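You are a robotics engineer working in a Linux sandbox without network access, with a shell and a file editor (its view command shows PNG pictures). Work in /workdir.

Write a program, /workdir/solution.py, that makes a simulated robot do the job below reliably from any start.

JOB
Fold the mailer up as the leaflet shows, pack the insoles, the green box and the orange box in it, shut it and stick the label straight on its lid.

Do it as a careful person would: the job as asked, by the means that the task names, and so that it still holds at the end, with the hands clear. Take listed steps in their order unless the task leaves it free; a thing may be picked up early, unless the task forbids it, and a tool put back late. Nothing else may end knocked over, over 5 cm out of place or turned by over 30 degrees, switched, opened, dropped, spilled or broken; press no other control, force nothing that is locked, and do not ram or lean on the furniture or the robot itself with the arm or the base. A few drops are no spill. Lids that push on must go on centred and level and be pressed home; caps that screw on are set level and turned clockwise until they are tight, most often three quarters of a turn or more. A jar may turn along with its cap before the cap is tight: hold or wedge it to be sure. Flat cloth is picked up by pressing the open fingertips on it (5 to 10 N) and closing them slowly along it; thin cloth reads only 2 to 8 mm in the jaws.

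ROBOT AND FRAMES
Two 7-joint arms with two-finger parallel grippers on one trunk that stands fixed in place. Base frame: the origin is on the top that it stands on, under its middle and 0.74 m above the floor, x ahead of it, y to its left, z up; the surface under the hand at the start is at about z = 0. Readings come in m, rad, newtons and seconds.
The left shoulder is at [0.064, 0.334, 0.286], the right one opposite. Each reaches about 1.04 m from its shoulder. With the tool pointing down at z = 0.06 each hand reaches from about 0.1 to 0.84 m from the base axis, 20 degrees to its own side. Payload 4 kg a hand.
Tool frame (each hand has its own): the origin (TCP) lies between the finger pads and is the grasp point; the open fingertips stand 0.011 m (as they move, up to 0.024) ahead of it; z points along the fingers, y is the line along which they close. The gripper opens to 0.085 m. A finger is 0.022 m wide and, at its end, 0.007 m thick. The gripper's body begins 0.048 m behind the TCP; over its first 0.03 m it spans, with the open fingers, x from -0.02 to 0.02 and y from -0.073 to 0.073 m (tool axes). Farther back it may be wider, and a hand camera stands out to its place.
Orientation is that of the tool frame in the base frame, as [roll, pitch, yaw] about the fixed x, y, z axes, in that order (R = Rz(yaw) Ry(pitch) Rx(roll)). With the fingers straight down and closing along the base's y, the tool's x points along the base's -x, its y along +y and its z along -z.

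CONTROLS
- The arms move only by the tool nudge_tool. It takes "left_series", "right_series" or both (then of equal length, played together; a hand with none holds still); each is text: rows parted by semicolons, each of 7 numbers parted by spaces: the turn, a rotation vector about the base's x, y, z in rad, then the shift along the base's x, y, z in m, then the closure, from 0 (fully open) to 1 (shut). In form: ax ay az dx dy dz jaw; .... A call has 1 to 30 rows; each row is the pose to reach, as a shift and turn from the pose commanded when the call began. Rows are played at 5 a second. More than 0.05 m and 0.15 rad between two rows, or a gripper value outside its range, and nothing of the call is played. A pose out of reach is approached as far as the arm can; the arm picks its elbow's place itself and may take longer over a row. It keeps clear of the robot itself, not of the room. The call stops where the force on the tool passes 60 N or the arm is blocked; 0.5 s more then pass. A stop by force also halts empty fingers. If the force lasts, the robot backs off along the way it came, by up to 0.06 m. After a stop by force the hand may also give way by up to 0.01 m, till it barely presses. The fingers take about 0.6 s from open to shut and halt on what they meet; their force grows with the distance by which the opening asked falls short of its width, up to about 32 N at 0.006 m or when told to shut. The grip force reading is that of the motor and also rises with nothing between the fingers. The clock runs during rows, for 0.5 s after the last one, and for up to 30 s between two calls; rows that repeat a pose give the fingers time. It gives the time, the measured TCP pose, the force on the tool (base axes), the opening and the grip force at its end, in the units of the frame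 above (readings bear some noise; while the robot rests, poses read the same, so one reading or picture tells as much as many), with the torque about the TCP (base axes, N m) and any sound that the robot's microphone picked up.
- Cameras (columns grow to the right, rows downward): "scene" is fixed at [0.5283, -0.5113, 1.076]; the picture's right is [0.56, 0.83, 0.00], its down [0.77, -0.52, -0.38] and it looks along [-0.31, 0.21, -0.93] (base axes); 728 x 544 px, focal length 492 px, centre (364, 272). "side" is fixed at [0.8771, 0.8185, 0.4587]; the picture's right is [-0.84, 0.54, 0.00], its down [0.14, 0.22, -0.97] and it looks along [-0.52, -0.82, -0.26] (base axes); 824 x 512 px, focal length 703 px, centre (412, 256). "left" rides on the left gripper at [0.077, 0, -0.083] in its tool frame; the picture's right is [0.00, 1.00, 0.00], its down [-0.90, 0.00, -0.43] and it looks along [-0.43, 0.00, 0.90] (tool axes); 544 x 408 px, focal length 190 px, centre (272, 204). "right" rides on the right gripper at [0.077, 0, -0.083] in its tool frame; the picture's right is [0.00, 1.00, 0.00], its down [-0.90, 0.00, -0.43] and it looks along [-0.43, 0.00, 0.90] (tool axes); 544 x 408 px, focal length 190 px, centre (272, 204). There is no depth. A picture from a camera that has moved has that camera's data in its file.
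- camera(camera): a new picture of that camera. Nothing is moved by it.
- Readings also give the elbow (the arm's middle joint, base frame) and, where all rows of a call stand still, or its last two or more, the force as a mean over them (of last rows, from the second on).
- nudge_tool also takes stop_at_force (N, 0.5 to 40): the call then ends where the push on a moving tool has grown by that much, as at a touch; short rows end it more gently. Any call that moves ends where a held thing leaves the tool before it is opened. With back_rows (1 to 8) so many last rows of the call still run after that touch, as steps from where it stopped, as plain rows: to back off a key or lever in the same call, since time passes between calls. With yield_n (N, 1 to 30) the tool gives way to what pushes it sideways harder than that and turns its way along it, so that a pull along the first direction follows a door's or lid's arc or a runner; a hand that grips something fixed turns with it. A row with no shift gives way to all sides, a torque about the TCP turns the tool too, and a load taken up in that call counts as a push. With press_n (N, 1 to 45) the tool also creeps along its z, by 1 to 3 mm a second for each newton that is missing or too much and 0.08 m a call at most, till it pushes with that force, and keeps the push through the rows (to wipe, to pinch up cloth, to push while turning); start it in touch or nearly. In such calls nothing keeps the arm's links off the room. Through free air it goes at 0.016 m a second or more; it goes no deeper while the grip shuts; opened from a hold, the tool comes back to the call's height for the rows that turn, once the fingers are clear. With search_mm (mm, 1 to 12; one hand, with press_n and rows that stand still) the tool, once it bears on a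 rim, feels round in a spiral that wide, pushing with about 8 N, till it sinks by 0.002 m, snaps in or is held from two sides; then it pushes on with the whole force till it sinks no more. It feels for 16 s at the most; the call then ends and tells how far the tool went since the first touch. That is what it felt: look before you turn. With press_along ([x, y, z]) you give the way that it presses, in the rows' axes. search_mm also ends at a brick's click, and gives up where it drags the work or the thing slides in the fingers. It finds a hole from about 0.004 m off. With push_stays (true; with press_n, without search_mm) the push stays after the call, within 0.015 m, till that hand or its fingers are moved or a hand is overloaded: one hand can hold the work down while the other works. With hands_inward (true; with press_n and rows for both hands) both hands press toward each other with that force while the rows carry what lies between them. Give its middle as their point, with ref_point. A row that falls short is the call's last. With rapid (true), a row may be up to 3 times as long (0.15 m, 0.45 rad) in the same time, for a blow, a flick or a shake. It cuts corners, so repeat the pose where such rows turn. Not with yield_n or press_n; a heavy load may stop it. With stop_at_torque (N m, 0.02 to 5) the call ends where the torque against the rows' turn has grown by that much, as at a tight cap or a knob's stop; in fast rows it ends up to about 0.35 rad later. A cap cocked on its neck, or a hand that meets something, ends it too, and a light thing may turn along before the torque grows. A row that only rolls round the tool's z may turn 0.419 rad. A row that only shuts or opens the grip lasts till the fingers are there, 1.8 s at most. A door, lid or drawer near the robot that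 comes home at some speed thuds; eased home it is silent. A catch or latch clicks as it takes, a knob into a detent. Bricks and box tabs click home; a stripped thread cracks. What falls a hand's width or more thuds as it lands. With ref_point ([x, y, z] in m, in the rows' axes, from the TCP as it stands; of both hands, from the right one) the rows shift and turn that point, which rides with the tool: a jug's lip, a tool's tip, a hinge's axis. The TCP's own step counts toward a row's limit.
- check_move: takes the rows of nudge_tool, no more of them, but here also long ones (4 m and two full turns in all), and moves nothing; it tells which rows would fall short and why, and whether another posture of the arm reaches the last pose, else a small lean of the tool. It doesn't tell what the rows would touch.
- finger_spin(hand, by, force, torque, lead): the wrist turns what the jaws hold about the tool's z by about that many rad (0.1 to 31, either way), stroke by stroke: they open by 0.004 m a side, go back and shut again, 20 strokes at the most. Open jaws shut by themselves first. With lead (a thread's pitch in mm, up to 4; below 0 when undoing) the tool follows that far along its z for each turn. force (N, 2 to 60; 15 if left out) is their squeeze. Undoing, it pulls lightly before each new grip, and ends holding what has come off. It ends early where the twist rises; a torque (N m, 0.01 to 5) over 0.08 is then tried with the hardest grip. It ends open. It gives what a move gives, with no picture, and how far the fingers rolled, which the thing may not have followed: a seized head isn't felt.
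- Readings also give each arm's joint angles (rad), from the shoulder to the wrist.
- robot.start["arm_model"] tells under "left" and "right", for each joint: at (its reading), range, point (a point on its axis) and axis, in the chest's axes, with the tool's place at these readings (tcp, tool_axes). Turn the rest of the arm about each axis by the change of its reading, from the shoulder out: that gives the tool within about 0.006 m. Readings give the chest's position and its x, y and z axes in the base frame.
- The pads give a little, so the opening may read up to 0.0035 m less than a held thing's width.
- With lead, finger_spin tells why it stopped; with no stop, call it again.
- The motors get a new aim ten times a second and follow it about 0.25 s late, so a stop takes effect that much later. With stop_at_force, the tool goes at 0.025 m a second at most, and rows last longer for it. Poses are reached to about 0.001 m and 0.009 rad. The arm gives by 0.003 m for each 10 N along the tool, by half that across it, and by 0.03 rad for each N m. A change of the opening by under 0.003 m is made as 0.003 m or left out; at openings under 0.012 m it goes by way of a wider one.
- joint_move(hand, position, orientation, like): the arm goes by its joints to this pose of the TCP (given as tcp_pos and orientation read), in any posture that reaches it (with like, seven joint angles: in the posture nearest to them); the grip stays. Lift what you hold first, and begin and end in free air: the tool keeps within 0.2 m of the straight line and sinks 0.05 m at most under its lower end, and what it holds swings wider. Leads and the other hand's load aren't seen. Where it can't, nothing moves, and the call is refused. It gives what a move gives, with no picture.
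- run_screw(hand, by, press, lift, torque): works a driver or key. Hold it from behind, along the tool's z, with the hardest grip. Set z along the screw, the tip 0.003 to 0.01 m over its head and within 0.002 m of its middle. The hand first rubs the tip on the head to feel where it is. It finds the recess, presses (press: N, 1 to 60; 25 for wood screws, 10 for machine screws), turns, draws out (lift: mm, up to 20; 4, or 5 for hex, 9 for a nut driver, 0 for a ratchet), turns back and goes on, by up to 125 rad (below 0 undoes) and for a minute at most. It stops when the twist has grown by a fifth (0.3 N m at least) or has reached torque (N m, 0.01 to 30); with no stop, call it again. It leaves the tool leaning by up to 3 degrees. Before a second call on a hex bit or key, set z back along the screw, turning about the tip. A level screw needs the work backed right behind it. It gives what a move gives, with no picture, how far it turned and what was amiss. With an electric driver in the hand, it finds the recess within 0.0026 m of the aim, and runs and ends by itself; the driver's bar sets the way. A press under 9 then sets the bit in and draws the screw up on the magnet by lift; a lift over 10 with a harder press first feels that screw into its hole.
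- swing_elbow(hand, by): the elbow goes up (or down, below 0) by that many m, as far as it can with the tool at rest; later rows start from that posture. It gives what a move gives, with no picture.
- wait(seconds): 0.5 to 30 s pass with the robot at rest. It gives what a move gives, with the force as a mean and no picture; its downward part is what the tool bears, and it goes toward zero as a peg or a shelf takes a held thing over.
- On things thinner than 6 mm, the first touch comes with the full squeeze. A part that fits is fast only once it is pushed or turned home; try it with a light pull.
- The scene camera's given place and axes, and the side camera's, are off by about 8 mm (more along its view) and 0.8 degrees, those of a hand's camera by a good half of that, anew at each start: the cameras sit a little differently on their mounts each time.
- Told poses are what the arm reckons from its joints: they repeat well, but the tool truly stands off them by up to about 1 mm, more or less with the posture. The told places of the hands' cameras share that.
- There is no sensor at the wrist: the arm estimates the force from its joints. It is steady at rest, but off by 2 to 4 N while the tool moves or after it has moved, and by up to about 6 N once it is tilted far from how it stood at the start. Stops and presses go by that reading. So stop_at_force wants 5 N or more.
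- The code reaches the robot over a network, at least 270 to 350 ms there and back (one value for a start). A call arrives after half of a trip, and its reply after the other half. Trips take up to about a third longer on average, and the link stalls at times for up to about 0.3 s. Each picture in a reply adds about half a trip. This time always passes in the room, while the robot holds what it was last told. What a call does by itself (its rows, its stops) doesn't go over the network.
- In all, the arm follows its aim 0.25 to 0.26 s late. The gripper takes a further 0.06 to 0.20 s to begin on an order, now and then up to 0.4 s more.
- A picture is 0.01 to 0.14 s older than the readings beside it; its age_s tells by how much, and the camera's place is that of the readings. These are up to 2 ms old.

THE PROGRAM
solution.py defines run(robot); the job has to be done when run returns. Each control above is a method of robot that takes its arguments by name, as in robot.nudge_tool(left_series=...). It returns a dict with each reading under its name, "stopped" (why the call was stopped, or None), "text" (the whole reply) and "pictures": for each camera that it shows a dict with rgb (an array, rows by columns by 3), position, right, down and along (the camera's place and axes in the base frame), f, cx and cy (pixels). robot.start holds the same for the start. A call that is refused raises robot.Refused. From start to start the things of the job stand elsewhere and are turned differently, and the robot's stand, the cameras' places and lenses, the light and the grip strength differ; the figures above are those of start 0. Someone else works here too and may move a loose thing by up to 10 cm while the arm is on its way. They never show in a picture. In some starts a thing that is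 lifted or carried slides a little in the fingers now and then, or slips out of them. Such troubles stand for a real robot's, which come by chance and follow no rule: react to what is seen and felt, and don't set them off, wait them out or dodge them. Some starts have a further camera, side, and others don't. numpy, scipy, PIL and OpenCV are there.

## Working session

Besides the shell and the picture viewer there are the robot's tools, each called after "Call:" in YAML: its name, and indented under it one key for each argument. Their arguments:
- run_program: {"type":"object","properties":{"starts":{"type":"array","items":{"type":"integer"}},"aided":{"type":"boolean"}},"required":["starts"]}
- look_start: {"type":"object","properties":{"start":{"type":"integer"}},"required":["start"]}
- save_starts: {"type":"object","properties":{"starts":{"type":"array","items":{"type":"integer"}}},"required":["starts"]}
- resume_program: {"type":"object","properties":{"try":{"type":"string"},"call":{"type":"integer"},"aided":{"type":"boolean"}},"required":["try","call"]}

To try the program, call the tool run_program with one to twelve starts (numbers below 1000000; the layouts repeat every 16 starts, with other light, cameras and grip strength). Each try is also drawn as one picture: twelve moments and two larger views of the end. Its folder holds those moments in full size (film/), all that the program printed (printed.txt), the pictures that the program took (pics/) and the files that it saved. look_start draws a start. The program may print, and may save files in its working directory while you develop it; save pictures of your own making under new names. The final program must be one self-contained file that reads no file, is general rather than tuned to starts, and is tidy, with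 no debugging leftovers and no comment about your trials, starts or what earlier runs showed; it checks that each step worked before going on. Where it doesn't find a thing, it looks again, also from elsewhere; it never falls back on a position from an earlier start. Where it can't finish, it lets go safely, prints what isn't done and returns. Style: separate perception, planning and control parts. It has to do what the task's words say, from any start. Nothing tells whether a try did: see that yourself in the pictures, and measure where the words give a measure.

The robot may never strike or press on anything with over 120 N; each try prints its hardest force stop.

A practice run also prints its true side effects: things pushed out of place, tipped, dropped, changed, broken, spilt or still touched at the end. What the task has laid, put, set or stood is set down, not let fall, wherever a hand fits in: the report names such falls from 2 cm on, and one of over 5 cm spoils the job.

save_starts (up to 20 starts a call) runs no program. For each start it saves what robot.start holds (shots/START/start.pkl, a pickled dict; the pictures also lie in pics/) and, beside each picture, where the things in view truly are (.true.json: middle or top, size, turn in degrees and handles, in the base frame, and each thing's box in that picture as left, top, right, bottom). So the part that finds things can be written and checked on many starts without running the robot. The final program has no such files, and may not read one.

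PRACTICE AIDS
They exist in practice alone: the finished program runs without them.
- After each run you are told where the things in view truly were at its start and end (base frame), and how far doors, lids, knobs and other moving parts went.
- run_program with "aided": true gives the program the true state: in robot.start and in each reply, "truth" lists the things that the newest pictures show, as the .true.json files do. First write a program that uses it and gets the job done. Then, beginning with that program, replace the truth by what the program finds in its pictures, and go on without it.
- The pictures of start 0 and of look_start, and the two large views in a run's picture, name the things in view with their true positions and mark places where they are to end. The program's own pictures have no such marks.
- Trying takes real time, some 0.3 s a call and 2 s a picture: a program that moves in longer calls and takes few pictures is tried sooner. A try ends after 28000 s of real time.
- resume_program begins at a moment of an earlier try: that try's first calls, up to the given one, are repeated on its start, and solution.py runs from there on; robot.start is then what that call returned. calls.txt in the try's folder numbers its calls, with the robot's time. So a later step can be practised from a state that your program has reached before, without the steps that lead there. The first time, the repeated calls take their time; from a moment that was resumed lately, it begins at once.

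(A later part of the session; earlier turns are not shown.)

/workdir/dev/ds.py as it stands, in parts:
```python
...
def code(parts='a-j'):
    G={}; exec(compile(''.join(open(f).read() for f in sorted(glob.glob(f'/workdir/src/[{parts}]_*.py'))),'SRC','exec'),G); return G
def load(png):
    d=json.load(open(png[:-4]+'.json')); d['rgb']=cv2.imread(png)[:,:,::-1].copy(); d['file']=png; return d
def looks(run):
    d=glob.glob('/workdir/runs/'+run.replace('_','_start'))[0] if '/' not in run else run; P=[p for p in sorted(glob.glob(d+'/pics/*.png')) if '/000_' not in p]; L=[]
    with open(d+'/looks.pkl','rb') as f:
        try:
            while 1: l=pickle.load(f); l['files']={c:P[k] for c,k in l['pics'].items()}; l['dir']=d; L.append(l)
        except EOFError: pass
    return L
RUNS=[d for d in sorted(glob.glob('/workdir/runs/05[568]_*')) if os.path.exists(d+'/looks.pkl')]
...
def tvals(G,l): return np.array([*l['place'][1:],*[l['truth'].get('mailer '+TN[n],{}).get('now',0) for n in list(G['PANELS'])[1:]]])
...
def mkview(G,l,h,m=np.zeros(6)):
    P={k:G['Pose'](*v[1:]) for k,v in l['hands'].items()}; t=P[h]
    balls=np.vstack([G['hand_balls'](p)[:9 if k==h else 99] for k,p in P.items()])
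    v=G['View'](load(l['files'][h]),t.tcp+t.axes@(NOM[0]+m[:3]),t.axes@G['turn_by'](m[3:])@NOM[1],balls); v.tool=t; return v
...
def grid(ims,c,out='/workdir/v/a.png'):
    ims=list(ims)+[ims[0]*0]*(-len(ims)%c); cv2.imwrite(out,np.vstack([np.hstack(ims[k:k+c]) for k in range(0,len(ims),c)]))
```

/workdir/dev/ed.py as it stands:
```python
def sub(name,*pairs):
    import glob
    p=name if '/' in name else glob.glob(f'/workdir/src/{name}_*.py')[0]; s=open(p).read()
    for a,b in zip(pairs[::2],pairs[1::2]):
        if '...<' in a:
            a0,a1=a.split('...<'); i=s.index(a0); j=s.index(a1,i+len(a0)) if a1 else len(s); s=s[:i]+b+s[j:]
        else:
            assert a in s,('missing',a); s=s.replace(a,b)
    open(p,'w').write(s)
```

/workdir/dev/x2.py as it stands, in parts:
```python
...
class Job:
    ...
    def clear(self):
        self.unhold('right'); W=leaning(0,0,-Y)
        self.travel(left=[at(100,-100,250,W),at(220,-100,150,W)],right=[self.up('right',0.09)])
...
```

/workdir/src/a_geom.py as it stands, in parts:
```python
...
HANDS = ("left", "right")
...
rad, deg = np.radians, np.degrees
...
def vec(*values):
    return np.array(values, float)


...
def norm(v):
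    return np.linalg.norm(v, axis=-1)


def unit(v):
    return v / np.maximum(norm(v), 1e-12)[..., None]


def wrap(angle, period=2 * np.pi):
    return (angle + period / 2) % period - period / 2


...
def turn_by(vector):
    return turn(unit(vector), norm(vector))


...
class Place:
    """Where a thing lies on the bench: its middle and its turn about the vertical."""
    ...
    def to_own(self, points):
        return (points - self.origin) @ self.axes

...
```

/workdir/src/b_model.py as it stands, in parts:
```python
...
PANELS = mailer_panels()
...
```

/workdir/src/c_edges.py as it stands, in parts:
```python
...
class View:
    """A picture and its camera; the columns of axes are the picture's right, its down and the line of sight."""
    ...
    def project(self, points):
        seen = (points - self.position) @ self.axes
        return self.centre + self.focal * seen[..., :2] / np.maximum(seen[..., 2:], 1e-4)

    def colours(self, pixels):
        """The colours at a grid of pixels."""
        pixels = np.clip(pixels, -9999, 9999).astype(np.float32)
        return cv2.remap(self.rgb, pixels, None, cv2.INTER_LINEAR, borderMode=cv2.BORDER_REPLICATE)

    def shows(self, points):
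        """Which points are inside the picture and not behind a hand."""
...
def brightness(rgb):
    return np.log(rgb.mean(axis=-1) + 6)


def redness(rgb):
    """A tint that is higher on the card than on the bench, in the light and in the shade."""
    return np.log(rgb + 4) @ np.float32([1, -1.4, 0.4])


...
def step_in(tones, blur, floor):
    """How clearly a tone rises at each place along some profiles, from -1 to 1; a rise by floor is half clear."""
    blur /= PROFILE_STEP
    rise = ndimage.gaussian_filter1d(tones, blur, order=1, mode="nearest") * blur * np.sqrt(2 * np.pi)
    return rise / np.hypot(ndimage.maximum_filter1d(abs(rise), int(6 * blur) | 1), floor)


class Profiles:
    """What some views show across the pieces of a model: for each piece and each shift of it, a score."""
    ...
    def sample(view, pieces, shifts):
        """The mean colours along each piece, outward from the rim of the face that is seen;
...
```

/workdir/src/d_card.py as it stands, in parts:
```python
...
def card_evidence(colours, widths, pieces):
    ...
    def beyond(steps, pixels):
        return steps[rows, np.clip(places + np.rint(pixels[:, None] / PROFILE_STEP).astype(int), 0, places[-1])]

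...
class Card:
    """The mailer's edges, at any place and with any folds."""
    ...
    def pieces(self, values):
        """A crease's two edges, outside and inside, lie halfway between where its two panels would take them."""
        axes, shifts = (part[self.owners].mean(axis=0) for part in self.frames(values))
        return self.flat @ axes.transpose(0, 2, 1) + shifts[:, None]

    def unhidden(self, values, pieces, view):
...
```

View /workdir/v/a.png

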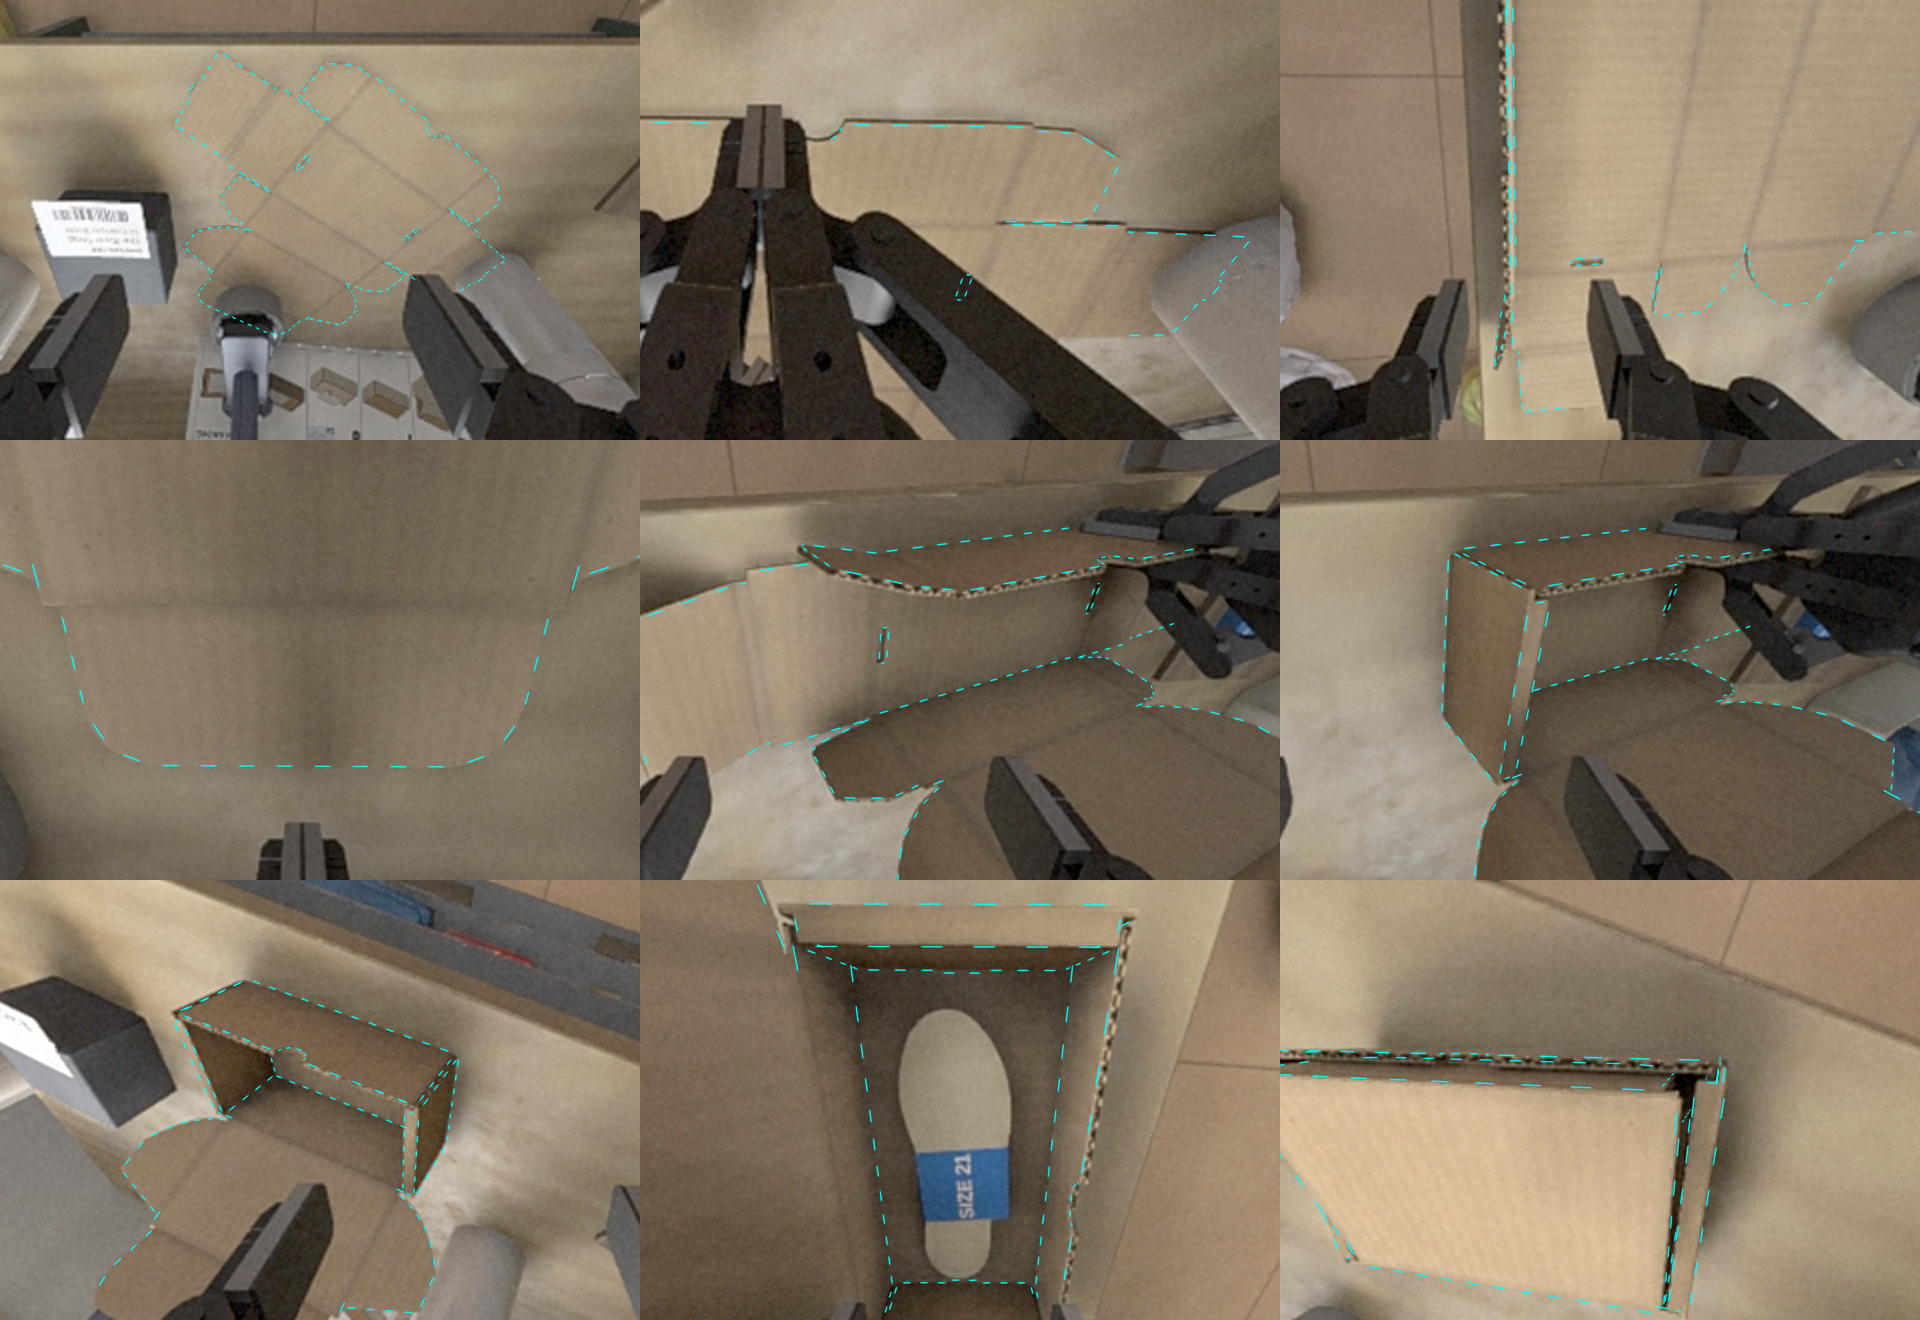

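```bash
cd /workdir && PYTHONPATH=dev python3 - <<'EOF'
from ed import sub
sub('d','''            hidden |= (met &''','''            met[self.owners[0], np.arange(len(pieces))] &= crease
            hidden |= (met &''','''        hidden = (self.owners[0] != self.owners[1]) & (values''','''        crease = self.owners[0] != self.owners[1]
        hidden = crease & (values''','(-0.0025, 0.0036)','(-0.003, 0.0036)')
EOF
cd dev; cat > res.py <<'EOF'
from ds import *
from collections import defaultdict
G=code(); globals().update(G); card=Card(); MT=pickle.load(open('/workdir/dev/mounts.pkl','rb')); np.set_printoptions(precision=2,suppress=True,linewidth=220)
ds=np.arange(-4,4.1,.25); A=defaultdict(list); C=defaultdict(list); sh=np.arange(-14,14.1,.5)
for r in RUNS:
  if '058' not in r: continue
  for l in looks(r):
    for h in HANDS:
        if h not in l['files'] or l['kind'] not in('mailer','survey') or l['truth']['mailer']['tilt']>0.6: continue
        v=mkview(G,l,h,MT[r,h][0]); x=tvals(G,l); P=card.pieces(x); I=np.flatnonzero(card.unhidden(x,P,v)&v.shows(P[:,:2]).all(1))
        if not len(I): continue
        col,n,w,ln=Profiles.sample(v,P[I],sh); S=card_evidence(col,w,P[I]); m=P[I,:2].mean(1); k=((v.project(P[I,2])-v.project(m))*n).sum(1)/norm(P[I,2]-m)/1000
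        li,ti=step_in(brightness(col),.8,.05),step_in(redness(col),1.8,.03)
        for j,i in enumerate(I):
            f=card.flat[i]*1000; nm=card.names[card.owners[0,i]]; nm=nm if isinstance(nm,str) else nm[0]; cr=card.owners[0,i]!=card.owners[1,i]
            o=unit(f[2]-f[:2].mean(0)); key=(nm,'crease',round(f[0,2])) if cr else (nm,round(abs(o[0]),2),round(o[1],2),round(f[0]@o))
            if k[j]>.35 and ln[j]>3: A[key].append(np.interp(ds*k[j],sh,S[j])*1)
            up=unit(P[i,2]-m[j])[2]
            if ln[j]>6: C[('crease','out' if f[0,2]<0 else 'in','low' if m[j,2]<.006 else 'hi') if cr else ('cut',int(np.digitize(w[j],[.01,.5,1,2,3,4.5])),'up' if up>.5 else 'low' if m[j,2]<.006 else 'hi')].append(np.stack([li[j],abs(li[j]),ti[j]]))
import sys
if 'o' in sys.argv[1]:
  for k,v in sorted(A.items(),key=str):
    m=np.mean(v,0)
    if len(v)>40: print(*[x if isinstance(x,str) else float(x) for x in k],'n',len(v),'d %.2f s %.2f'%(ds[m.argmax()],m.max()),end=' | ')
if 'c' in sys.argv[1]:
  print(); print(sh[20:44:2])
  for k,v in sorted(C.items(),key=str):
    if len(v)>150: m=np.mean(v,0)[:,20:44:2]; print(*k,len(v),*[' '.join('%d'%round(10*x) for x in r)+' /' for r in m])
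EOF
python3 res.py oc
```

```text
back ear crease -2.0 n 96 d -1.25 s 0.05 | back ear 0.0 -1.0 -52.0 n 603 d -0.50 s 0.19 | back ear 0.05 1.0 112.0 n 409 d 4.00 s 0.08 | back ear 0.51 0.86 147.0 n 418 d 1.00 s -0.02 | back ear 0.71 -0.71 55.0 n 107 d 0.00 s 0.15 | back ear 1.0 0.0 134.0 n 508 d 0.75 s -0.01 | back crease 5.0 n 321 d 1.00 s 0.19 | back 0.0 1.0 110.0 n 450 d 2.50 s 0.19 | floor 0.0 -1.0 -11.0 n 149 d -2.00 s 0.08 | floor 0.0 1.0 -11.0 n 154 d 0.00 s 0.33 | floor 1.0 0.0 -88.0 n 517 d 3.75 s 0.24 | floor 1.0 0.0 83.0 n 652 d 1.50 s 0.31 | front ear crease -2.0 n 611 d -1.25 s 0.13 | front ear crease 5.0 n 91 d -4.00 s 0.24 | front ear 0.0 1.0 -52.0 n 402 d -0.75 s 0.16 | front ear 0.05 -1.0 112.0 n 391 d 4.00 s -0.01 | front ear 0.51 -0.86 147.0 n 394 d 1.00 s 0.04 | front ear 0.71 0.71 55.0 n 99 d 0.00 s 0.20 | front ear 1.0 0.0 134.0 n 551 d 0.75 s 0.03 | front crease -2.0 n 2364 d -0.50 s 0.02 | front crease 5.0 n 675 d 0.75 s 0.26 | front 0.0 -1.0 100.0 n 175 d -0.25 s 0.15 | front 0.0 -1.0 109.0 n 1867 d 1.00 s 0.10 | front 0.62 -0.78 76.0 n 210 d -0.25 s 0.22 | front 0.98 -0.2 12.0 n 236 d -0.75 s 0.25 | inner crease -2.0 n 969 d -1.00 s 0.37 | inner 0.04 -1.0 52.0 n 1201 d 0.50 s 0.07 | inner 0.04 1.0 52.0 n 989 d 0.75 s 0.06 | inner 0.24 -0.97 62.0 n 134 d 1.25 s 0.05 | inner 0.24 0.97 62.0 n 130 d 1.00 s 0.06 | inner 1.0 0.0 219.0 n 1386 d 0.75 s 0.07 | inner 1.0 0.0 223.0 n 196 d -2.75 s 0.15 | lid crease -2.0 n 269 d -4.00 s 0.00 | lid 1.0 0.0 82.0 n 313 d 0.75 s 0.04 | outer crease -2.0 n 683 d -0.75 s 0.05 | outer crease 5.0 n 180 d -1.00 s 0.30 | outer 0.0 -1.0 50.0 n 1105 d 0.00 s 0.12 | outer 0.0 1.0 50.0 n 994 d 0.00 s 0.16 | top crease -2.0 n 1048 d -0.75 s -0.01 | top 0.0 -1.0 46.0 n 452 d 0.50 s 0.12 | top 0.0 1.0 46.0 n 273 d 3.50 s 0.06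 | tuck crease -2.0 n 297 d -1.00 s 0.11 | tuck crease 5.0 n 66 d -3.75 s 0.52 | tuck 0.0 1.0 259.0 n 596 d 0.00 s -0.01 | tuck 0.39 0.92 261.0 n 134 d 0.50 s -0.00 | tuck 0.92 0.39 165.0 n 132 d 0.50 s 0.00 | tuck 1.0 0.0 77.0 n 593 d 0.00 s -0.01 | wing crease -2.0 n 343 d -1.00 s 0.31 | wing 0.32 0.95 213.0 n 1123 d 0.50 s -0.00 | wing 0.36 -0.93 -75.0 n 855 d 4.00 s 0.11 | wing 0.55 -0.83 -44.0 n 757 d 0.50 s 0.02 | wing 0.8 -0.6 16.0 n 615 d -0.50 s 0.02 | wing 1.0 0.0 133.0 n 666 d 0.50 s -0.04 | 
[-4. -3. -2. -1.  0.  1.  2.  3.  4.  5.  6.  7.]
crease in hi 541 -5 -4 -3 -1 3 5 4 4 5 5 5 4 / 6 5 5 5 7 7 5 5 6 6 6 6 / 1 1 0 -1 -1 -2 -2 -2 -1 -1 -1 -1 /
crease in low 2761 -4 -4 -3 -3 0 2 3 3 4 5 5 4 / 5 4 4 5 7 5 4 4 5 6 6 5 / 0 1 1 1 0 -1 -1 -1 -1 -1 -1 -1 /
crease out hi 4217 0 -1 -1 -1 0 1 1 1 1 1 1 1 / 3 3 5 6 6 4 3 3 3 4 4 3 / -1 -2 -2 -3 -3 -3 -3 -2 -2 -1 -1 -1 /
crease out low 2926 -4 -2 0 5 5 2 2 4 5 5 4 4 / 5 4 4 6 6 4 3 5 5 5 5 5 / -2 -4 -6 -7 -6 -5 -3 -2 -1 -1 0 0 /
cut 0 hi 4153 -1 -1 0 2 3 2 1 1 1 1 1 1 / 3 3 3 4 6 5 4 3 4 4 4 4 / -1 -2 -3 -4 -5 -5 -4 -3 -2 -1 -1 0 /
cut 0 low 6785 -1 0 0 0 -1 -1 0 0 1 1 1 1 / 3 3 3 4 6 5 4 3 3 4 4 4 / -1 -2 -3 -3 -4 -3 -3 -2 -1 0 0 0 /
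cut 0 up 357 1 1 1 1 1 2 2 1 1 1 1 1 / 2 2 2 3 5 6 5 3 3 3 3 4 / 0 -1 -2 -4 -5 -6 -6 -5 -3 -2 -1 -1 /
cut 1 hi 455 -1 0 1 3 5 4 1 0 0 1 1 1 / 2 2 2 4 7 6 3 2 2 3 3 4 / -1 -2 -4 -5 -6 -5 -4 -2 -1 -1 0 0 /
cut 1 low 525 -1 -1 -2 -3 -5 -2 1 2 2 3 3 2 / 2 2 3 4 6 5 4 4 4 5 4 4 / 0 -1 -1 -2 -3 -3 -3 -2 -2 -1 -1 0 /
cut 2 hi 471 0 0 0 0 0 0 1 1 0 0 1 1 / 3 3 2 2 5 7 6 3 2 2 3 3 / 0 -1 -2 -3 -4 -4 -4 -3 -2 -1 -1 0 /
cut 2 low 617 0 0 -1 -3 -4 -1 1 1 2 3 3 3 / 2 2 2 4 5 6 6 3 3 4 4 4 / -1 -1 -1 -2 -2 -3 -3 -3 -2 -1 -1 -1 /
cut 2 up 197 1 1 1 3 5 5 2 0 0 1 1 0 / 4 3 2 4 6 7 5 4 3 3 3 3 / -1 -1 -2 -3 -4 -4 -3 -2 -1 0 0 0 /
cut 3 hi 670 0 0 0 -1 -1 1 3 3 2 1 1 1 / 3 2 2 2 4 6 7 5 3 3 3 4 / 0 0 -1 -2 -3 -4 -4 -4 -3 -2 -1 0 /
cut 3 low 1274 0 0 -1 -3 -5 -2 1 2 2 2 3 3 / 2 2 2 4 5 6 6 4 3 3 4 4 / 0 0 -1 -1 -1 -2 -3 -3 -2 -1 -1 0 /
cut 3 up 1341 1 1 1 1 2 4 3 1 0 0 0 0 / 3 3 2 3 4 6 7 5 3 3 3 4 / -1 -1 -2 -3 -4 -4 -3 -2 -1 0 0 0 /
cut 4 hi 360 0 -1 -1 0 0 1 4 5 3 1 1 1 / 3 3 4 4 5 5 6 6 4 3 3 3 / 1 0 -1 -2 -3 -4 -4 -4 -3 -2 -1 -1 /
cut 4 low 681 0 0 0 -2 -5 -4 1 5 3 1 1 3 / 2 2 1 2 5 6 5 5 3 2 3 4 / 0 0 0 0 0 -1 -3 -4 -3 -2 -1 0 /
cut 4 up 949 1 1 2 2 2 3 3 1 -1 0 1 2 / 3 3 3 4 5 5 6 6 4 3 3 3 / 0 -1 -2 -3 -4 -4 -4 -2 -1 -1 0 0 /
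cut 5 hi 331 0 -1 -1 -1 -3 -2 1 4 3 2 2 2 / 3 3 3 5 6 5 5 6 6 4 3 3 / 1 1 1 0 0 -2 -3 -3 -3 -3 -2 -1 /
cut 5 up 1433 1 1 2 2 -1 -1 2 3 0 -1 0 1 / 3 3 3 4 5 5 5 6 5 4 3 2 / 0 -1 -1 -2 -3 -3 -3 -3 -2 -1 -1 0 /
cut 6 hi 288 0 -1 -2 -2 -2 -2 -2 0 2 3 3 2 / 3 3 4 4 5 5 4 5 5 6 6 5 / 1 2 2 2 1 1 0 -1 -2 -3 -3 -3 /
cut 6 up 382 0 0 1 1 0 -3 -2 1 2 2 1 1 / 3 3 3 4 4 5 5 5 5 5 4 4 / 0 0 -1 -1 -2 -2 -2 -3 -3 -2 -2 -1 /
```

```bash
cd /workdir && PYTHONPATH=dev python3 - <<'EOF'
from ed import sub
sub('d','0.8 * rims + 0.4 * beyond(tint, widths) - 0.25','0.8 * rims - 0.4 * beyond(tint, widths) - 0.12')
sub('c','''    return rise / np.hypot(''','''    up, down = (ndimage.white_tophat(np.maximum(way, 0), size=(1, int(6 * blur) | 1)) for way in (rise, -rise))
    rise = up - down
    return rise / np.hypot(''','"""How clearly a tone rises at each place along some profiles, from -1 to 1; a rise by floor is half clear."""',
'''"""How clearly a tone steps up at each place along some profiles, from -1 to 1.
    Slopes, such as soft shadows, do not count, and steps under floor count little."""''')
EOF
cd dev; export OMP_NUM_THREADS=1 OPENBLAS_NUM_THREADS=1; python3 cal.py | awk '{printf "%s ",$NF}'; python3 res.py oc
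```

```text
0.50 0.45 0.52 0.50 0.51 0.53 0.47 0.45 0.50 0.45 0.47 0.47 0.47 0.53 0.50 0.49 0.48 0.52 0.48 0.52 0.50 0.52 0.47 0.51 0.49 0.47 0.47 0.51 0.50 0.50 0.54 0.55 0.50 0.52 0.51 0.49 0.50 0.49 0.53 0.52 0.48 0.53 back ear crease -2.0 n 97 d -1.50 s 0.74 | back ear crease 5.0 n 46 d 1.75 s 0.56 | back ear 0.0 -1.0 -52.0 n 604 d -0.50 s 0.62 | back ear 0.05 1.0 112.0 n 409 d 0.25 s 0.44 | back ear 0.51 0.86 147.0 n 415 d 0.75 s 0.52 | back ear 0.71 -0.71 55.0 n 105 d 0.00 s 0.76 | back ear 1.0 0.0 134.0 n 513 d 0.50 s 0.65 | back crease 5.0 n 316 d 1.00 s 0.28 | back 0.0 1.0 110.0 n 453 d 0.00 s 0.35 | floor 0.0 -1.0 -11.0 n 143 d 0.75 s 0.38 | floor 0.0 1.0 -11.0 n 151 d 0.00 s 0.48 | floor 1.0 0.0 -88.0 n 524 d -0.75 s 0.44 | floor 1.0 0.0 83.0 n 653 d 1.50 s 0.43 | front ear crease -2.0 n 617 d 0.75 s 0.55 | front ear crease 5.0 n 98 d 1.50 s 0.53 | front ear 0.0 1.0 -52.0 n 396 d -0.75 s 0.57 | front ear 0.05 -1.0 112.0 n 391 d 0.25 s 0.48 | front ear 0.51 -0.86 147.0 n 384 d 0.75 s 0.58 | front ear 0.71 0.71 55.0 n 100 d 0.00 s 0.60 | front ear 1.0 0.0 134.0 n 540 d 0.75 s 0.62 | front crease -2.0 n 2324 d -0.75 s 0.73 | front crease 5.0 n 657 d 1.00 s 0.39 | front 0.0 -1.0 100.0 n 175 d -1.00 s 0.40 | front 0.0 -1.0 109.0 n 1851 d 1.00 s 0.39 | front 0.62 -0.78 76.0 n 211 d -0.25 s 0.41 | front 0.98 -0.2 12.0 n 239 d -0.50 s 0.38 | inner crease -2.0 n 968 d -1.00 s 0.52 | inner 0.04 -1.0 52.0 n 1215 d 0.75 s 0.53 | inner 0.04 1.0 52.0 n 1007 d 1.00 s 0.45 | inner 0.24 -0.97 62.0 n 135 d 1.00 s 0.45 | inner 0.24 0.97 62.0 n 129 d 1.00 s 0.49 | inner 1.0 0.0 219.0 n 1373 d 0.75 s 0.54 | inner 1.0 0.0 223.0 n 193 d -2.00 s 0.52 | lid crease -2.0 n 269 d -1.50 s 0.41 | lid 1.0 0.0 82.0 n 311 d 0.75 s 0.41 | outer crease -2.0 n 669 d -0.75 s 0.76 | outer crease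 5.0 n 184 d 4.00 s 0.44 | outer 0.0 -1.0 50.0 n 1099 d 0.50 s 0.48 | outer 0.0 1.0 50.0 n 989 d 0.00 s 0.56 | top crease -2.0 n 1049 d -0.50 s 0.53 | top 0.0 -1.0 46.0 n 451 d 1.00 s 0.40 | top 0.0 1.0 46.0 n 279 d 3.00 s 0.49 | tuck crease -2.0 n 299 d -0.75 s 0.38 | tuck crease 5.0 n 62 d -4.00 s 0.02 | tuck 0.0 1.0 259.0 n 595 d 0.00 s 0.49 | tuck 0.39 0.92 261.0 n 134 d 0.50 s 0.60 | tuck 0.92 0.39 165.0 n 131 d 0.50 s 0.58 | tuck 1.0 0.0 77.0 n 586 d 0.00 s 0.62 | wing crease -2.0 n 340 d -1.00 s 0.48 | wing 0.32 0.95 213.0 n 1121 d 0.50 s 0.62 | wing 0.36 -0.93 -75.0 n 863 d 0.75 s 0.56 | wing 0.55 -0.83 -44.0 n 755 d 0.50 s 0.64 | wing 0.8 -0.6 16.0 n 611 d -0.50 s 0.68 | wing 1.0 0.0 133.0 n 660 d 0.50 s 0.62 | 
[-4. -3. -2. -1.  0.  1.  2.  3.  4.  5.  6.  7.]
crease in hi 545 -3 -3 -2 -1 3 5 3 1 2 3 3 2 / 3 3 3 3 5 6 3 2 2 3 3 2 / 1 1 0 -1 -2 -2 -2 -2 -1 -1 -1 -1 /
crease in low 2757 -2 -2 -2 -2 0 2 2 1 1 2 2 2 / 2 2 2 4 7 4 3 2 2 3 3 2 / 0 1 1 1 0 -1 -1 -1 -1 -1 -1 -1 /
crease out hi 4220 0 -1 -1 -1 0 1 1 1 1 1 0 0 / 2 2 4 6 5 3 2 2 2 2 2 2 / -1 -1 -2 -3 -3 -3 -2 -2 -1 -1 -1 -1 /
crease out low 2874 -2 -1 1 5 5 2 1 2 2 2 1 1 / 3 3 3 6 6 2 1 2 2 2 2 1 / -2 -4 -6 -8 -7 -5 -3 -1 0 0 0 0 /
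cut 0 hi 4167 -1 -1 0 2 3 2 1 0 0 0 1 1 / 2 2 2 4 6 5 3 2 2 2 2 2 / 0 -1 -3 -4 -6 -5 -4 -3 -1 -1 0 0 /
cut 0 low 6796 0 0 0 0 -1 -1 0 0 0 1 1 0 / 2 1 2 4 5 4 3 2 2 2 2 2 / 0 -1 -2 -3 -4 -3 -3 -1 -1 0 0 0 /
cut 0 up 353 1 1 0 0 1 1 2 1 0 1 0 0 / 1 1 1 3 5 6 4 2 2 2 2 2 / 0 -1 -2 -4 -6 -7 -6 -5 -3 -1 0 0 /
cut 1 hi 441 -1 0 1 3 5 4 1 0 0 0 0 0 / 2 1 1 4 7 6 3 1 1 2 2 2 / -1 -2 -4 -5 -6 -5 -4 -2 -1 0 0 0 /
cut 1 low 539 0 0 -1 -3 -5 -2 1 1 1 1 1 1 / 1 2 2 3 6 5 3 2 2 2 2 2 / 0 0 -1 -2 -3 -3 -3 -2 -1 -1 0 0 /
cut 2 hi 466 0 0 -1 -1 -1 1 2 1 0 0 0 0 / 2 2 2 2 5 7 6 2 1 1 2 2 / 0 0 -2 -3 -4 -5 -4 -3 -2 -1 0 0 /
cut 2 low 626 0 0 -1 -3 -5 -1 1 1 1 2 1 1 / 1 1 2 4 5 6 5 2 2 2 2 2 / 0 -1 -1 -2 -2 -3 -3 -2 -2 -1 0 0 /
cut 2 up 192 0 0 0 2 6 5 1 -1 0 0 0 0 / 2 1 1 3 6 6 4 3 2 2 2 2 / -1 -1 -2 -3 -4 -4 -3 -1 0 0 1 1 /
cut 3 hi 666 0 0 0 -1 -2 0 3 3 1 0 0 0 / 2 1 1 2 4 6 7 4 1 1 2 2 / 0 0 0 -1 -2 -4 -5 -4 -3 -2 -1 0 /
cut 3 low 1273 0 0 0 -3 -6 -3 1 3 2 1 1 1 / 1 1 1 3 6 7 5 3 2 2 2 2 / 0 0 0 0 -1 -2 -3 -3 -2 -1 0 0 /
cut 3 up 1325 0 0 0 1 2 4 3 0 0 0 0 0 / 1 2 1 2 3 5 6 5 2 2 2 2 / 0 -1 -2 -3 -4 -4 -4 -2 -1 0 0 0 /
cut 4 hi 353 -1 -1 -1 0 -1 0 4 5 3 1 0 0 / 2 2 3 4 4 5 6 5 3 2 2 2 / 1 1 0 -2 -3 -4 -5 -4 -3 -2 -1 0 /
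cut 4 low 663 0 0 0 -2 -5 -5 1 6 3 1 1 2 / 1 1 1 2 6 7 5 6 4 1 1 2 / 0 0 1 1 1 -1 -3 -5 -4 -3 -1 0 /
cut 4 up 953 0 0 1 1 1 2 3 1 -2 -1 1 1 / 2 2 2 3 4 4 5 5 4 2 2 2 / 0 0 -2 -3 -4 -4 -4 -2 -1 0 0 0 /
cut 5 hi 320 0 -1 -1 -2 -4 -3 1 4 2 1 1 1 / 2 2 3 4 5 4 5 6 5 3 2 2 / 1 1 1 1 0 -2 -3 -4 -4 -3 -2 -1 /
cut 5 up 1431 0 1 1 1 -1 -2 1 4 1 -2 -1 0 / 2 2 3 3 5 5 4 6 5 4 2 1 / 0 0 -1 -2 -2 -3 -3 -3 -2 -1 0 0 /
cut 6 hi 287 0 -1 -2 -1 -2 -4 -3 0 3 4 3 1 / 2 3 3 4 5 6 4 4 5 6 6 4 / 2 2 2 1 1 1 1 -1 -2 -3 -3 -3 /
cut 6 up 387 0 0 0 1 1 -2 -3 -1 1 2 1 1 / 2 2 2 3 4 5 5 4 5 6 5 3 / 1 0 0 -1 -2 -2 -2 -3 -3 -3 -2 -2 /
```

```bash
cd /workdir && PYTHONPATH=dev python3 - <<'EOF'
from ed import sub
sub('d','(-0.003, 0.0036)','(-0.002, 0.0025)')
sub('b','(9, -104), (10, -109), (90, -109)','(9, -104), (10.5, -110), (90, -110)','(82, 205), (82, 110)','(82.5, 205), (82.5, 110)',
'[(90, 52), (130, 52), (134, 56), (134, 91), (109, 106), (90, 107)]','[(90, 52.5), (130.5, 52.5), (134.5, 56.5), (134.5, 91.5), (109, 107), (90, 107)]',
'82, [(82, 112), (100, 119), (118, 131), (133, 151), (133, 180), (82, 197)]','82.5, [(82.5, 112), (100, 118), (118, 131), (133.5, 152), (133.5, 180), (82.5, 198)]',
'(154, 45.5), (161, 45.5)','(154, 46.5), (161, 46.5)','(161, 45.5), (219, 43), (219, 9), (223, 8)','(161, 46.5), (220, 44), (220, 9.5), (222, 9.5)','(side * 83, 11), (side * 88, 11)','(side * 84, 11), (side * 88.5, 11)')
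EOF
cd dev; export OMP_NUM_THREADS=1 OPENBLAS_NUM_THREADS=1; python3 cal.py | awk '{printf "%s ",$NF}'; python3 res.py o | tr '|' '\n' | awk '{d=$(NF-2); if (d>0.5||d<-0.5) print}'; cat > /tmp/c.py <<'EOF'
import sys; sys.path.insert(0,'/workdir/dev')
from ds import *
L=looks('058_48'); ims=[]
for lo,hi in((.084,1),(-1,.001)):
    S=np.array([cv2.imread(l['files']['left']) for l in L if 'left' in l['files'] and lo<l['hands']['left'][3]<hi]); im=S.mean(0)[208:,:330]
    im=cv2.resize(np.uint8(255*(im/255)**0.5),None,fx=3,fy=3,interpolation=cv2.INTER_CUBIC)
    for x in range(0,330,20):
        cv2.putText(im,str(x),(x*3,12),0,.4,(0,255,255))
        for y in range(220,408,20): cv2.circle(im,(x*3+1,(y-208)*3+1),1,(0,255,255),-1); cv2.putText(im,str(y),(4,(y-208)*3),0,.4,(0,255,255))
    ims.append(im)
grid(ims,2)
EOF
python3 /tmp/c.py
```

```text
0.49 0.54 0.56 0.54 0.56 0.57 0.51 0.50 0.50 0.56 0.50 0.52 0.49 0.56 0.52 0.56 0.55 0.52 0.55 0.53 0.56 0.54 0.50 0.56 0.54 0.53 0.51 0.55 0.56 0.55 0.59 0.58 0.54 0.60 0.54 0.55 0.53 0.52 0.59 0.58 0.51 0.58  front ear crease 0.0 n 425 d 1.50 s 0.51 
 front 0.0 -1.0 100.0 n 176 d -1.00 s 0.40 
 inner 1.0 0.0 222.0 n 397 d -1.00 s 0.51 
 lid crease 0.0 n 214 d -1.00 s 0.43 
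 top crease 4.0 n 46 d 1.25 s 0.77 
 top 0.0 1.0 46.0 n 274 d 2.50 s 0.50 
 tuck 0.39 0.92 261.0 n 133 d 0.75 s 0.60 
 tuck 0.92 0.39 165.0 n 130 d 0.75 s 0.60 awk: cmd. line:1: (FILENAME=- FNR=50) fatal: attempt to access field -2
```

View /workdir/v/a.png

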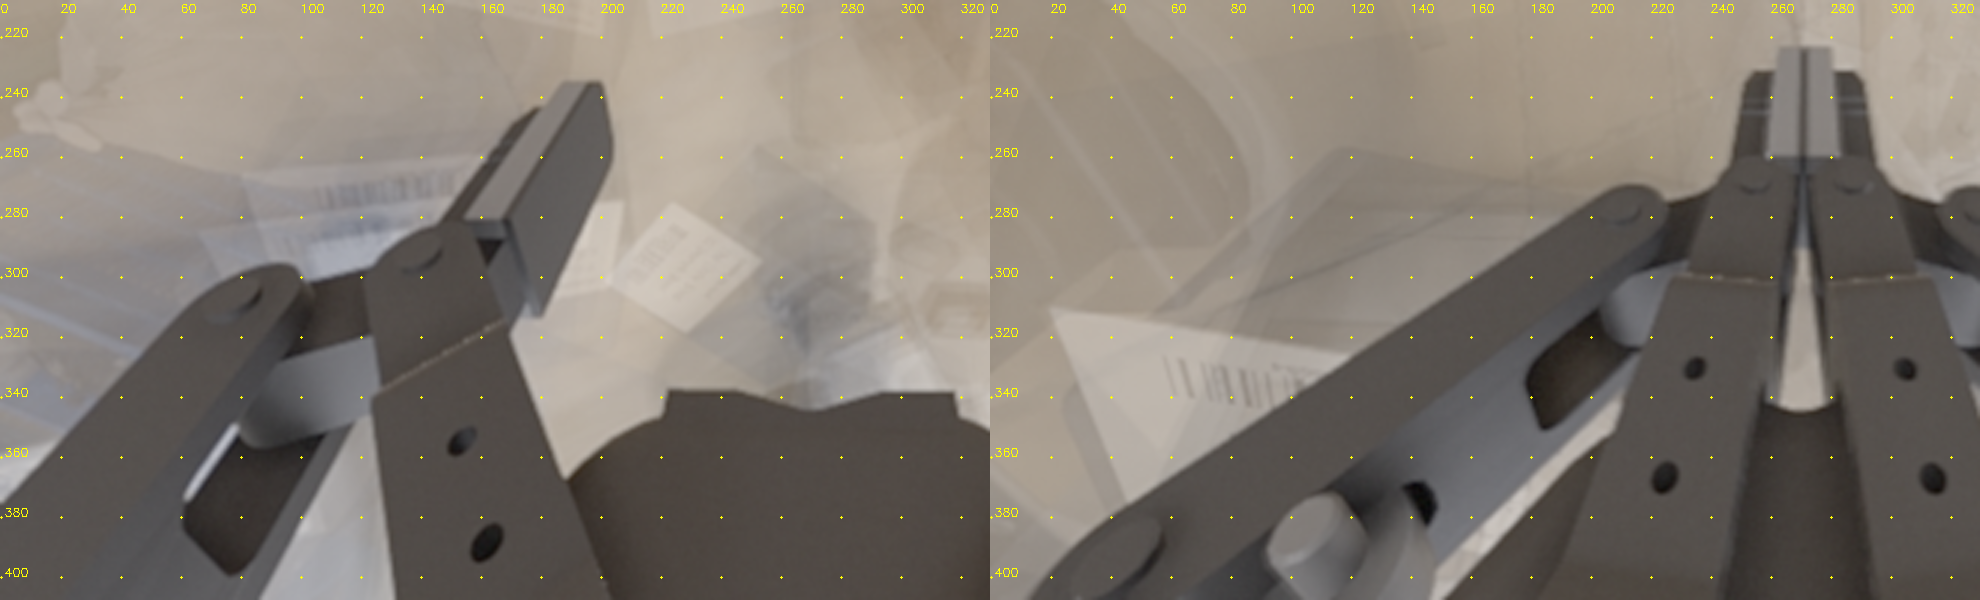

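```bash
cd /workdir/dev && cat > grip.py <<'EOF'
from ds import *
G=code(); globals().update(G); MT=pickle.load(open('mounts.pkl','rb')); np.set_printoptions(precision=2,suppress=True,linewidth=220)
K=list(MT); IM=[]
for r,h in K:
    F=[l['files'][h] for l in looks(r) if h in l['files'] and l['hands'][h][3]>.084]+[f'{r}/pics/000_{h}.png']; IM.append(dict(load(F[0]),rgb=np.mean([load(f)['rgb'] for f in F],0).astype(np.float32)))
def view(k,m): return View(IM[k],NOM[0]+m[:3],turn_by(m[3:])@NOM[1])
M0=np.array([MT[k][0] for k in K]); k0=[k for k,(r,h) in enumerate(K) if '058_start48' in r and h=='left'][0]; v=view(k0,M0[k0])
def lift(u,w,x): d=v.axes@vec(*(vec(u,w)-v.centre)/v.focal,1); return v.position+d*(x/1000-v.position[0])/d[0]
S=np.array([[lift(*s[:2],s[4]),lift(*s[2:4],s[-1])] for s in[(5,369,62,311,13.5),(102,301,121,297,9),(149,278,168,252,7.5),(189,235,199,235,11),(201,238,203.7,256,9,-9),(203,263,182,309,-11),(170,320,187,364,19.5),(191,364,203,354,27,31),(205,353,219,346,32,35),(224,337.5,243,337.5,16),(248,339,266,343.5,16),(131,400,124,348,19.5),(118,351,88,405,-13.5)]]); S0=S.copy(); M=M0.copy()
U=np.array([[0,.5],[.5,1]])
def ends(S): E=S[:,None,None,0]+U[None,:,:,None]*(S[:,1]-S[:,0])[:,None,None]; E=E.reshape(-1,2,3); return np.concatenate([E,(E*[1,-1,1])[:,::-1]])
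for it,R in enumerate((8,5,3,2,2)):
    sh=np.arange(-R-5,R+5.01,.1); O=[]
    for k in range(len(K)):
        v=view(k,M[k]); a,b=v.project(ends(S)).transpose(1,0,2); n=unit(b-a)[:,::-1]*[1,-1]
        c=np.mean([v.colours(p[:,None]+sh[:,None]*n[:,None]) for p in np.linspace(a,b,10)],0).mean(-1); g=ndimage.gaussian_filter1d(c,8,order=1)*20; g[:,abs(sh)>R]=0
        O.append(((a+b)/2+n*sh[g.argmax(1)][:,None],n,(g.max(1)>8)&v.shows(ends(S)).all(1)))
    def res(x,split=False):
        S=x[:S0.size].reshape(S0.shape)/1000; M=x[S0.size:].reshape(-1,6)/1000; E=ends(S).mean(1)
        r=np.array([((view(k,M[k]).project(E)-o[0])*o[1]).sum(1)*o[2] for k,o in enumerate(O)])
        return r if split else np.concatenate([r.ravel()/(1 if it<2 else .3),((M-M0)/[.0008,.0008,.0008,.003,.003,.003]).ravel(),(S-S0).ravel()/.02])
    x=optimize.least_squares(res,np.concatenate([S.ravel(),M.ravel()])*1000,loss='soft_l1',max_nfev=8).x; S=x[:S0.size].reshape(S0.shape)/1000; M=x[S0.size:].reshape(-1,6)/1000
    r=res(x,1).reshape(len(K),2,-1,2); print(np.sqrt((r**2).mean((0,1,3))),(M-M0).std(0)*1000)
print((S.reshape(-1,6)*1000).round(1)); print(M.mean(0)*1000,M.std(0)*1000); pickle.dump({k:(m,None) for k,m in zip(K,M)},open('mounts2.pkl','wb'))
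EOF
time python3 grip.py
```

```text
[0.3  0.55 0.28 2.11 0.29 0.33 1.5  1.44 2.04 0.49 0.63 0.47 0.91] [0.36 0.26 0.41 0.06 0.06 0.06]
[0.16 0.2  0.17 1.54 0.19 0.22 1.57 1.21 1.47 0.32 0.32 0.31 0.5 ] [0.38 0.25 0.35 0.33 0.39 0.39]
[0.11 0.16 0.12 0.47 0.15 0.2  1.1  0.75 1.09 0.14 0.14 0.2  0.26] [0.4  0.26 0.33 0.36 0.41 0.46]
[0.08 0.09 0.1  0.17 0.12 0.17 0.68 0.41 0.51 0.11 0.1  0.18 0.14] [0.4  0.28 0.29 0.55 0.5  0.91]
[0.09 0.08 0.1  0.17 0.14 0.17 0.67 0.61 0.65 0.11 0.1  0.18 0.15] [0.4  0.29 0.29 0.55 0.5  0.91]
[[ 14.1 -69.5 -58.4  14.  -71.8 -42. ]
 [  9.2 -65.6 -34.9   9.3 -59.6 -32.8]
 [  9.  -54.4 -21.7   9.  -54.3  -3.7]
 [ 11.7 -47.8   6.9  11.4 -41.9   6.9]
 [  9.1 -41.    7.4  -9.9 -42.3   9.7]
 [ -8.4 -41.6   7.9  -8.4 -41.5 -23.7]
 [ 18.6 -29.5 -48.9  18.5 -20.1 -60. ]
 [ 21.2  -9.3 -54.   24.1  -4.6 -51.4]
 [ 25.1  -5.3 -54.   30.1  -4.8 -56.1]
 [ 12.3 -13.2 -49.4  12.2  -7.6 -49.4]
 [ 12.4  -5.6 -50.   12.4  -0.3 -51.4]
 [ 19.2 -29.6 -66.5  19.1 -38.2 -56.4]
 [ -8.2 -59.8 -40.7 -10.  -58.9 -56.8]]
[ 0.22 -0.18 -0.58 -0.26 -0.89 -1.24] [3.78 2.98 4.53 4.74 4.01 3.63]
real	0m19.222s
user	0m24.266s
sys	0m0.300s
```

```bash
cd /workdir/dev && cat >> ds.py <<'EOF'
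AB={'front':'F','back':'B','lid':'L','tuck':'K'}
for s,a in((1,'+'),(-1,'-')): AB.update({(n,s):b+a for n,b in(('front ear','Ef'),('back ear','Eb'),('wing','W'),('outer','O'),('top','T'),('inner','I'))})
def key(l): f=l.get('folds',{}); return f"{len(f):02d}{'c' if f.get('front')==90 else ''} {l['tag']} "+''.join(c[0] for c in l['files'])
EOF
cat > /tmp/c.py <<'EOF'
import sys; sys.path.insert(0,'/workdir/dev')
from ds import *
G=code(); globals().update(G); D={}
for r in RUNS:
  if '058' in r:
    for l in looks(r):
        if l['kind']=='mailer':
            x=tvals(G,l); p=Place(*l['prior'][1:]); D.setdefault(key(l),[]).append([*p.to_own(vec(*x[:2],0))[:2]*1000,deg(wrap(x[2]-p.yaw)),l['truth']['mailer']['tilt'],*x[3:]])
last={}
for k,v in D.items():
    v=np.array(v); o=[]
    for n,c in zip(list(PANELS)[1:],v.T[4:]):
        s=(round(c.min()),round(c.max()))
        if np.abs(np.subtract(s,last.get(n,(0,0)))).max()>2: last[n]=s; o.append(f'{AB[n]} {s[0]}..{s[1]}')
    print(k,len(v),'err',np.abs(v[:,:4]).max(0).round().astype(int),*o)
EOF
python3 /tmp/c.py
```

```text
00 lift_edge:worker_comes lr 8 err [0 0 0 0]
00 hold:hold r 7 err [1 0 0 0]
01 bring:comes lr 8 err [1 2 0 0] F 85..86 Ef+ -12..-9 Ef- -12..-9
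01 bring:release lr 8 err [1 3 1 0] F 83..83
01 lift_edge:worker_comes lr 8 err [0 0 0 0]
01 hold:hold l 8 err [0 0 0 0]
02 fold_back:holder_comes lr 8 err [1 2 0 0] K 22..24
03 step_aside lr 8 err [0 1 0 0] F 78..82 B 87..88 L 2..5 Eb- -16..-14
03 lift_edge:worker_comes lr 8 err [0 0 0 0] Eb+ -16..-14
03 hold:hold l 8 err [1 0 0 0]
04 fold_side lr 8 err [2 2 1 0] I+ 22..23
04c fold_side:roll.looks l 8 err [1 2 1 1] F 90..90 B 83..86
06c fold_side:roll.looks l 8 err [2 3 1 2] Ef+ 92..96 Eb+ 89..95
08c fold_side:roll.looks l 6 err [0 1 0 0] B 88..89 L 0..2 Ef+ 89..90 Eb+ 89..90 O+ 90..90 T+ 82..92 I+ 88..97
08c step_aside lr 6 err [2 4 1 0]
08c lift_edge:worker_comes lr 6 err [0 0 0 0]
08c hold:hold r 6 err [0 0 0 0]
09c fold_side lr 6 err [1 1 0 0] I- 22..24
09c fold_side:roll.looks r 6 err [5 2 0 0]
11c fold_side:roll.looks r 6 err [1 1 0 0] Ef- 93..95 Eb- 94..96
13c fold_side:roll.looks r 5 err [0 0 0 0] Ef- 90..90 Eb- 90..90 O- 90..90 T- 86..93 I- 86..94
14c step_aside lr 5 err [4 3 1 0] L -24..-24
14c pack r 30 err [0 2 1 0]
14c fold_flaps:wall.comes l 5 err [0 0 1 0]
14c fold_flaps lr 5 err [2 1 1 0] I+ 90..100
14c fold_flaps:wing.comes lr 5 err [0 0 0 0] L -9..-8 K 82..84 W- -10..-9
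15c step_aside lr 5 err [0 0 0 0] L -14..-14 K 80..80 T+ 79..90 W- 91..91
15c fold_flaps:wall.comes r 5 err [0 1 0 0]
15c fold_flaps:wing.comes lr 5 err [1 1 0 0]
16c step_aside lr 5 err [0 1 0 0] W+ 91..92
16c shut:ready lr 5 err [1 0 0 0]
16c hold:hold lr 5 err [0 0 0 0]
16c shut lr 5 err [2 4 2 0] L 74..77 K 100..102
16c stick_label:other_looks r 5 err [0 0 0 0] B 91..91
16c stick_label:inspect lr 5 err [3 4 1 0] L 91..92 K 88..89
03 bring:comes lr 3 err [0 0 0 0] F 78..80 B 88..88 L 2..5 K 23..24 Ef+ -11..-9 Eb+ -16..-14 W+ 0..0 O+ 0..0 T+ 0..0 I+ 0..0 Ef- -11..-9 Eb- -16..-14 W- 0..0 O- 0..0 T- -1..-1 I- 1..1
03 bring:release lr 3 err [1 2 0 0] F 83..83 B 85..86
00 hold:hold l 1 err [0 0 0 0] F 0..0 B 0..0 L 0..0 K 0..0 Ef+ 0..0 Eb+ 0..0 Ef- 0..0 Eb- 0..0
```

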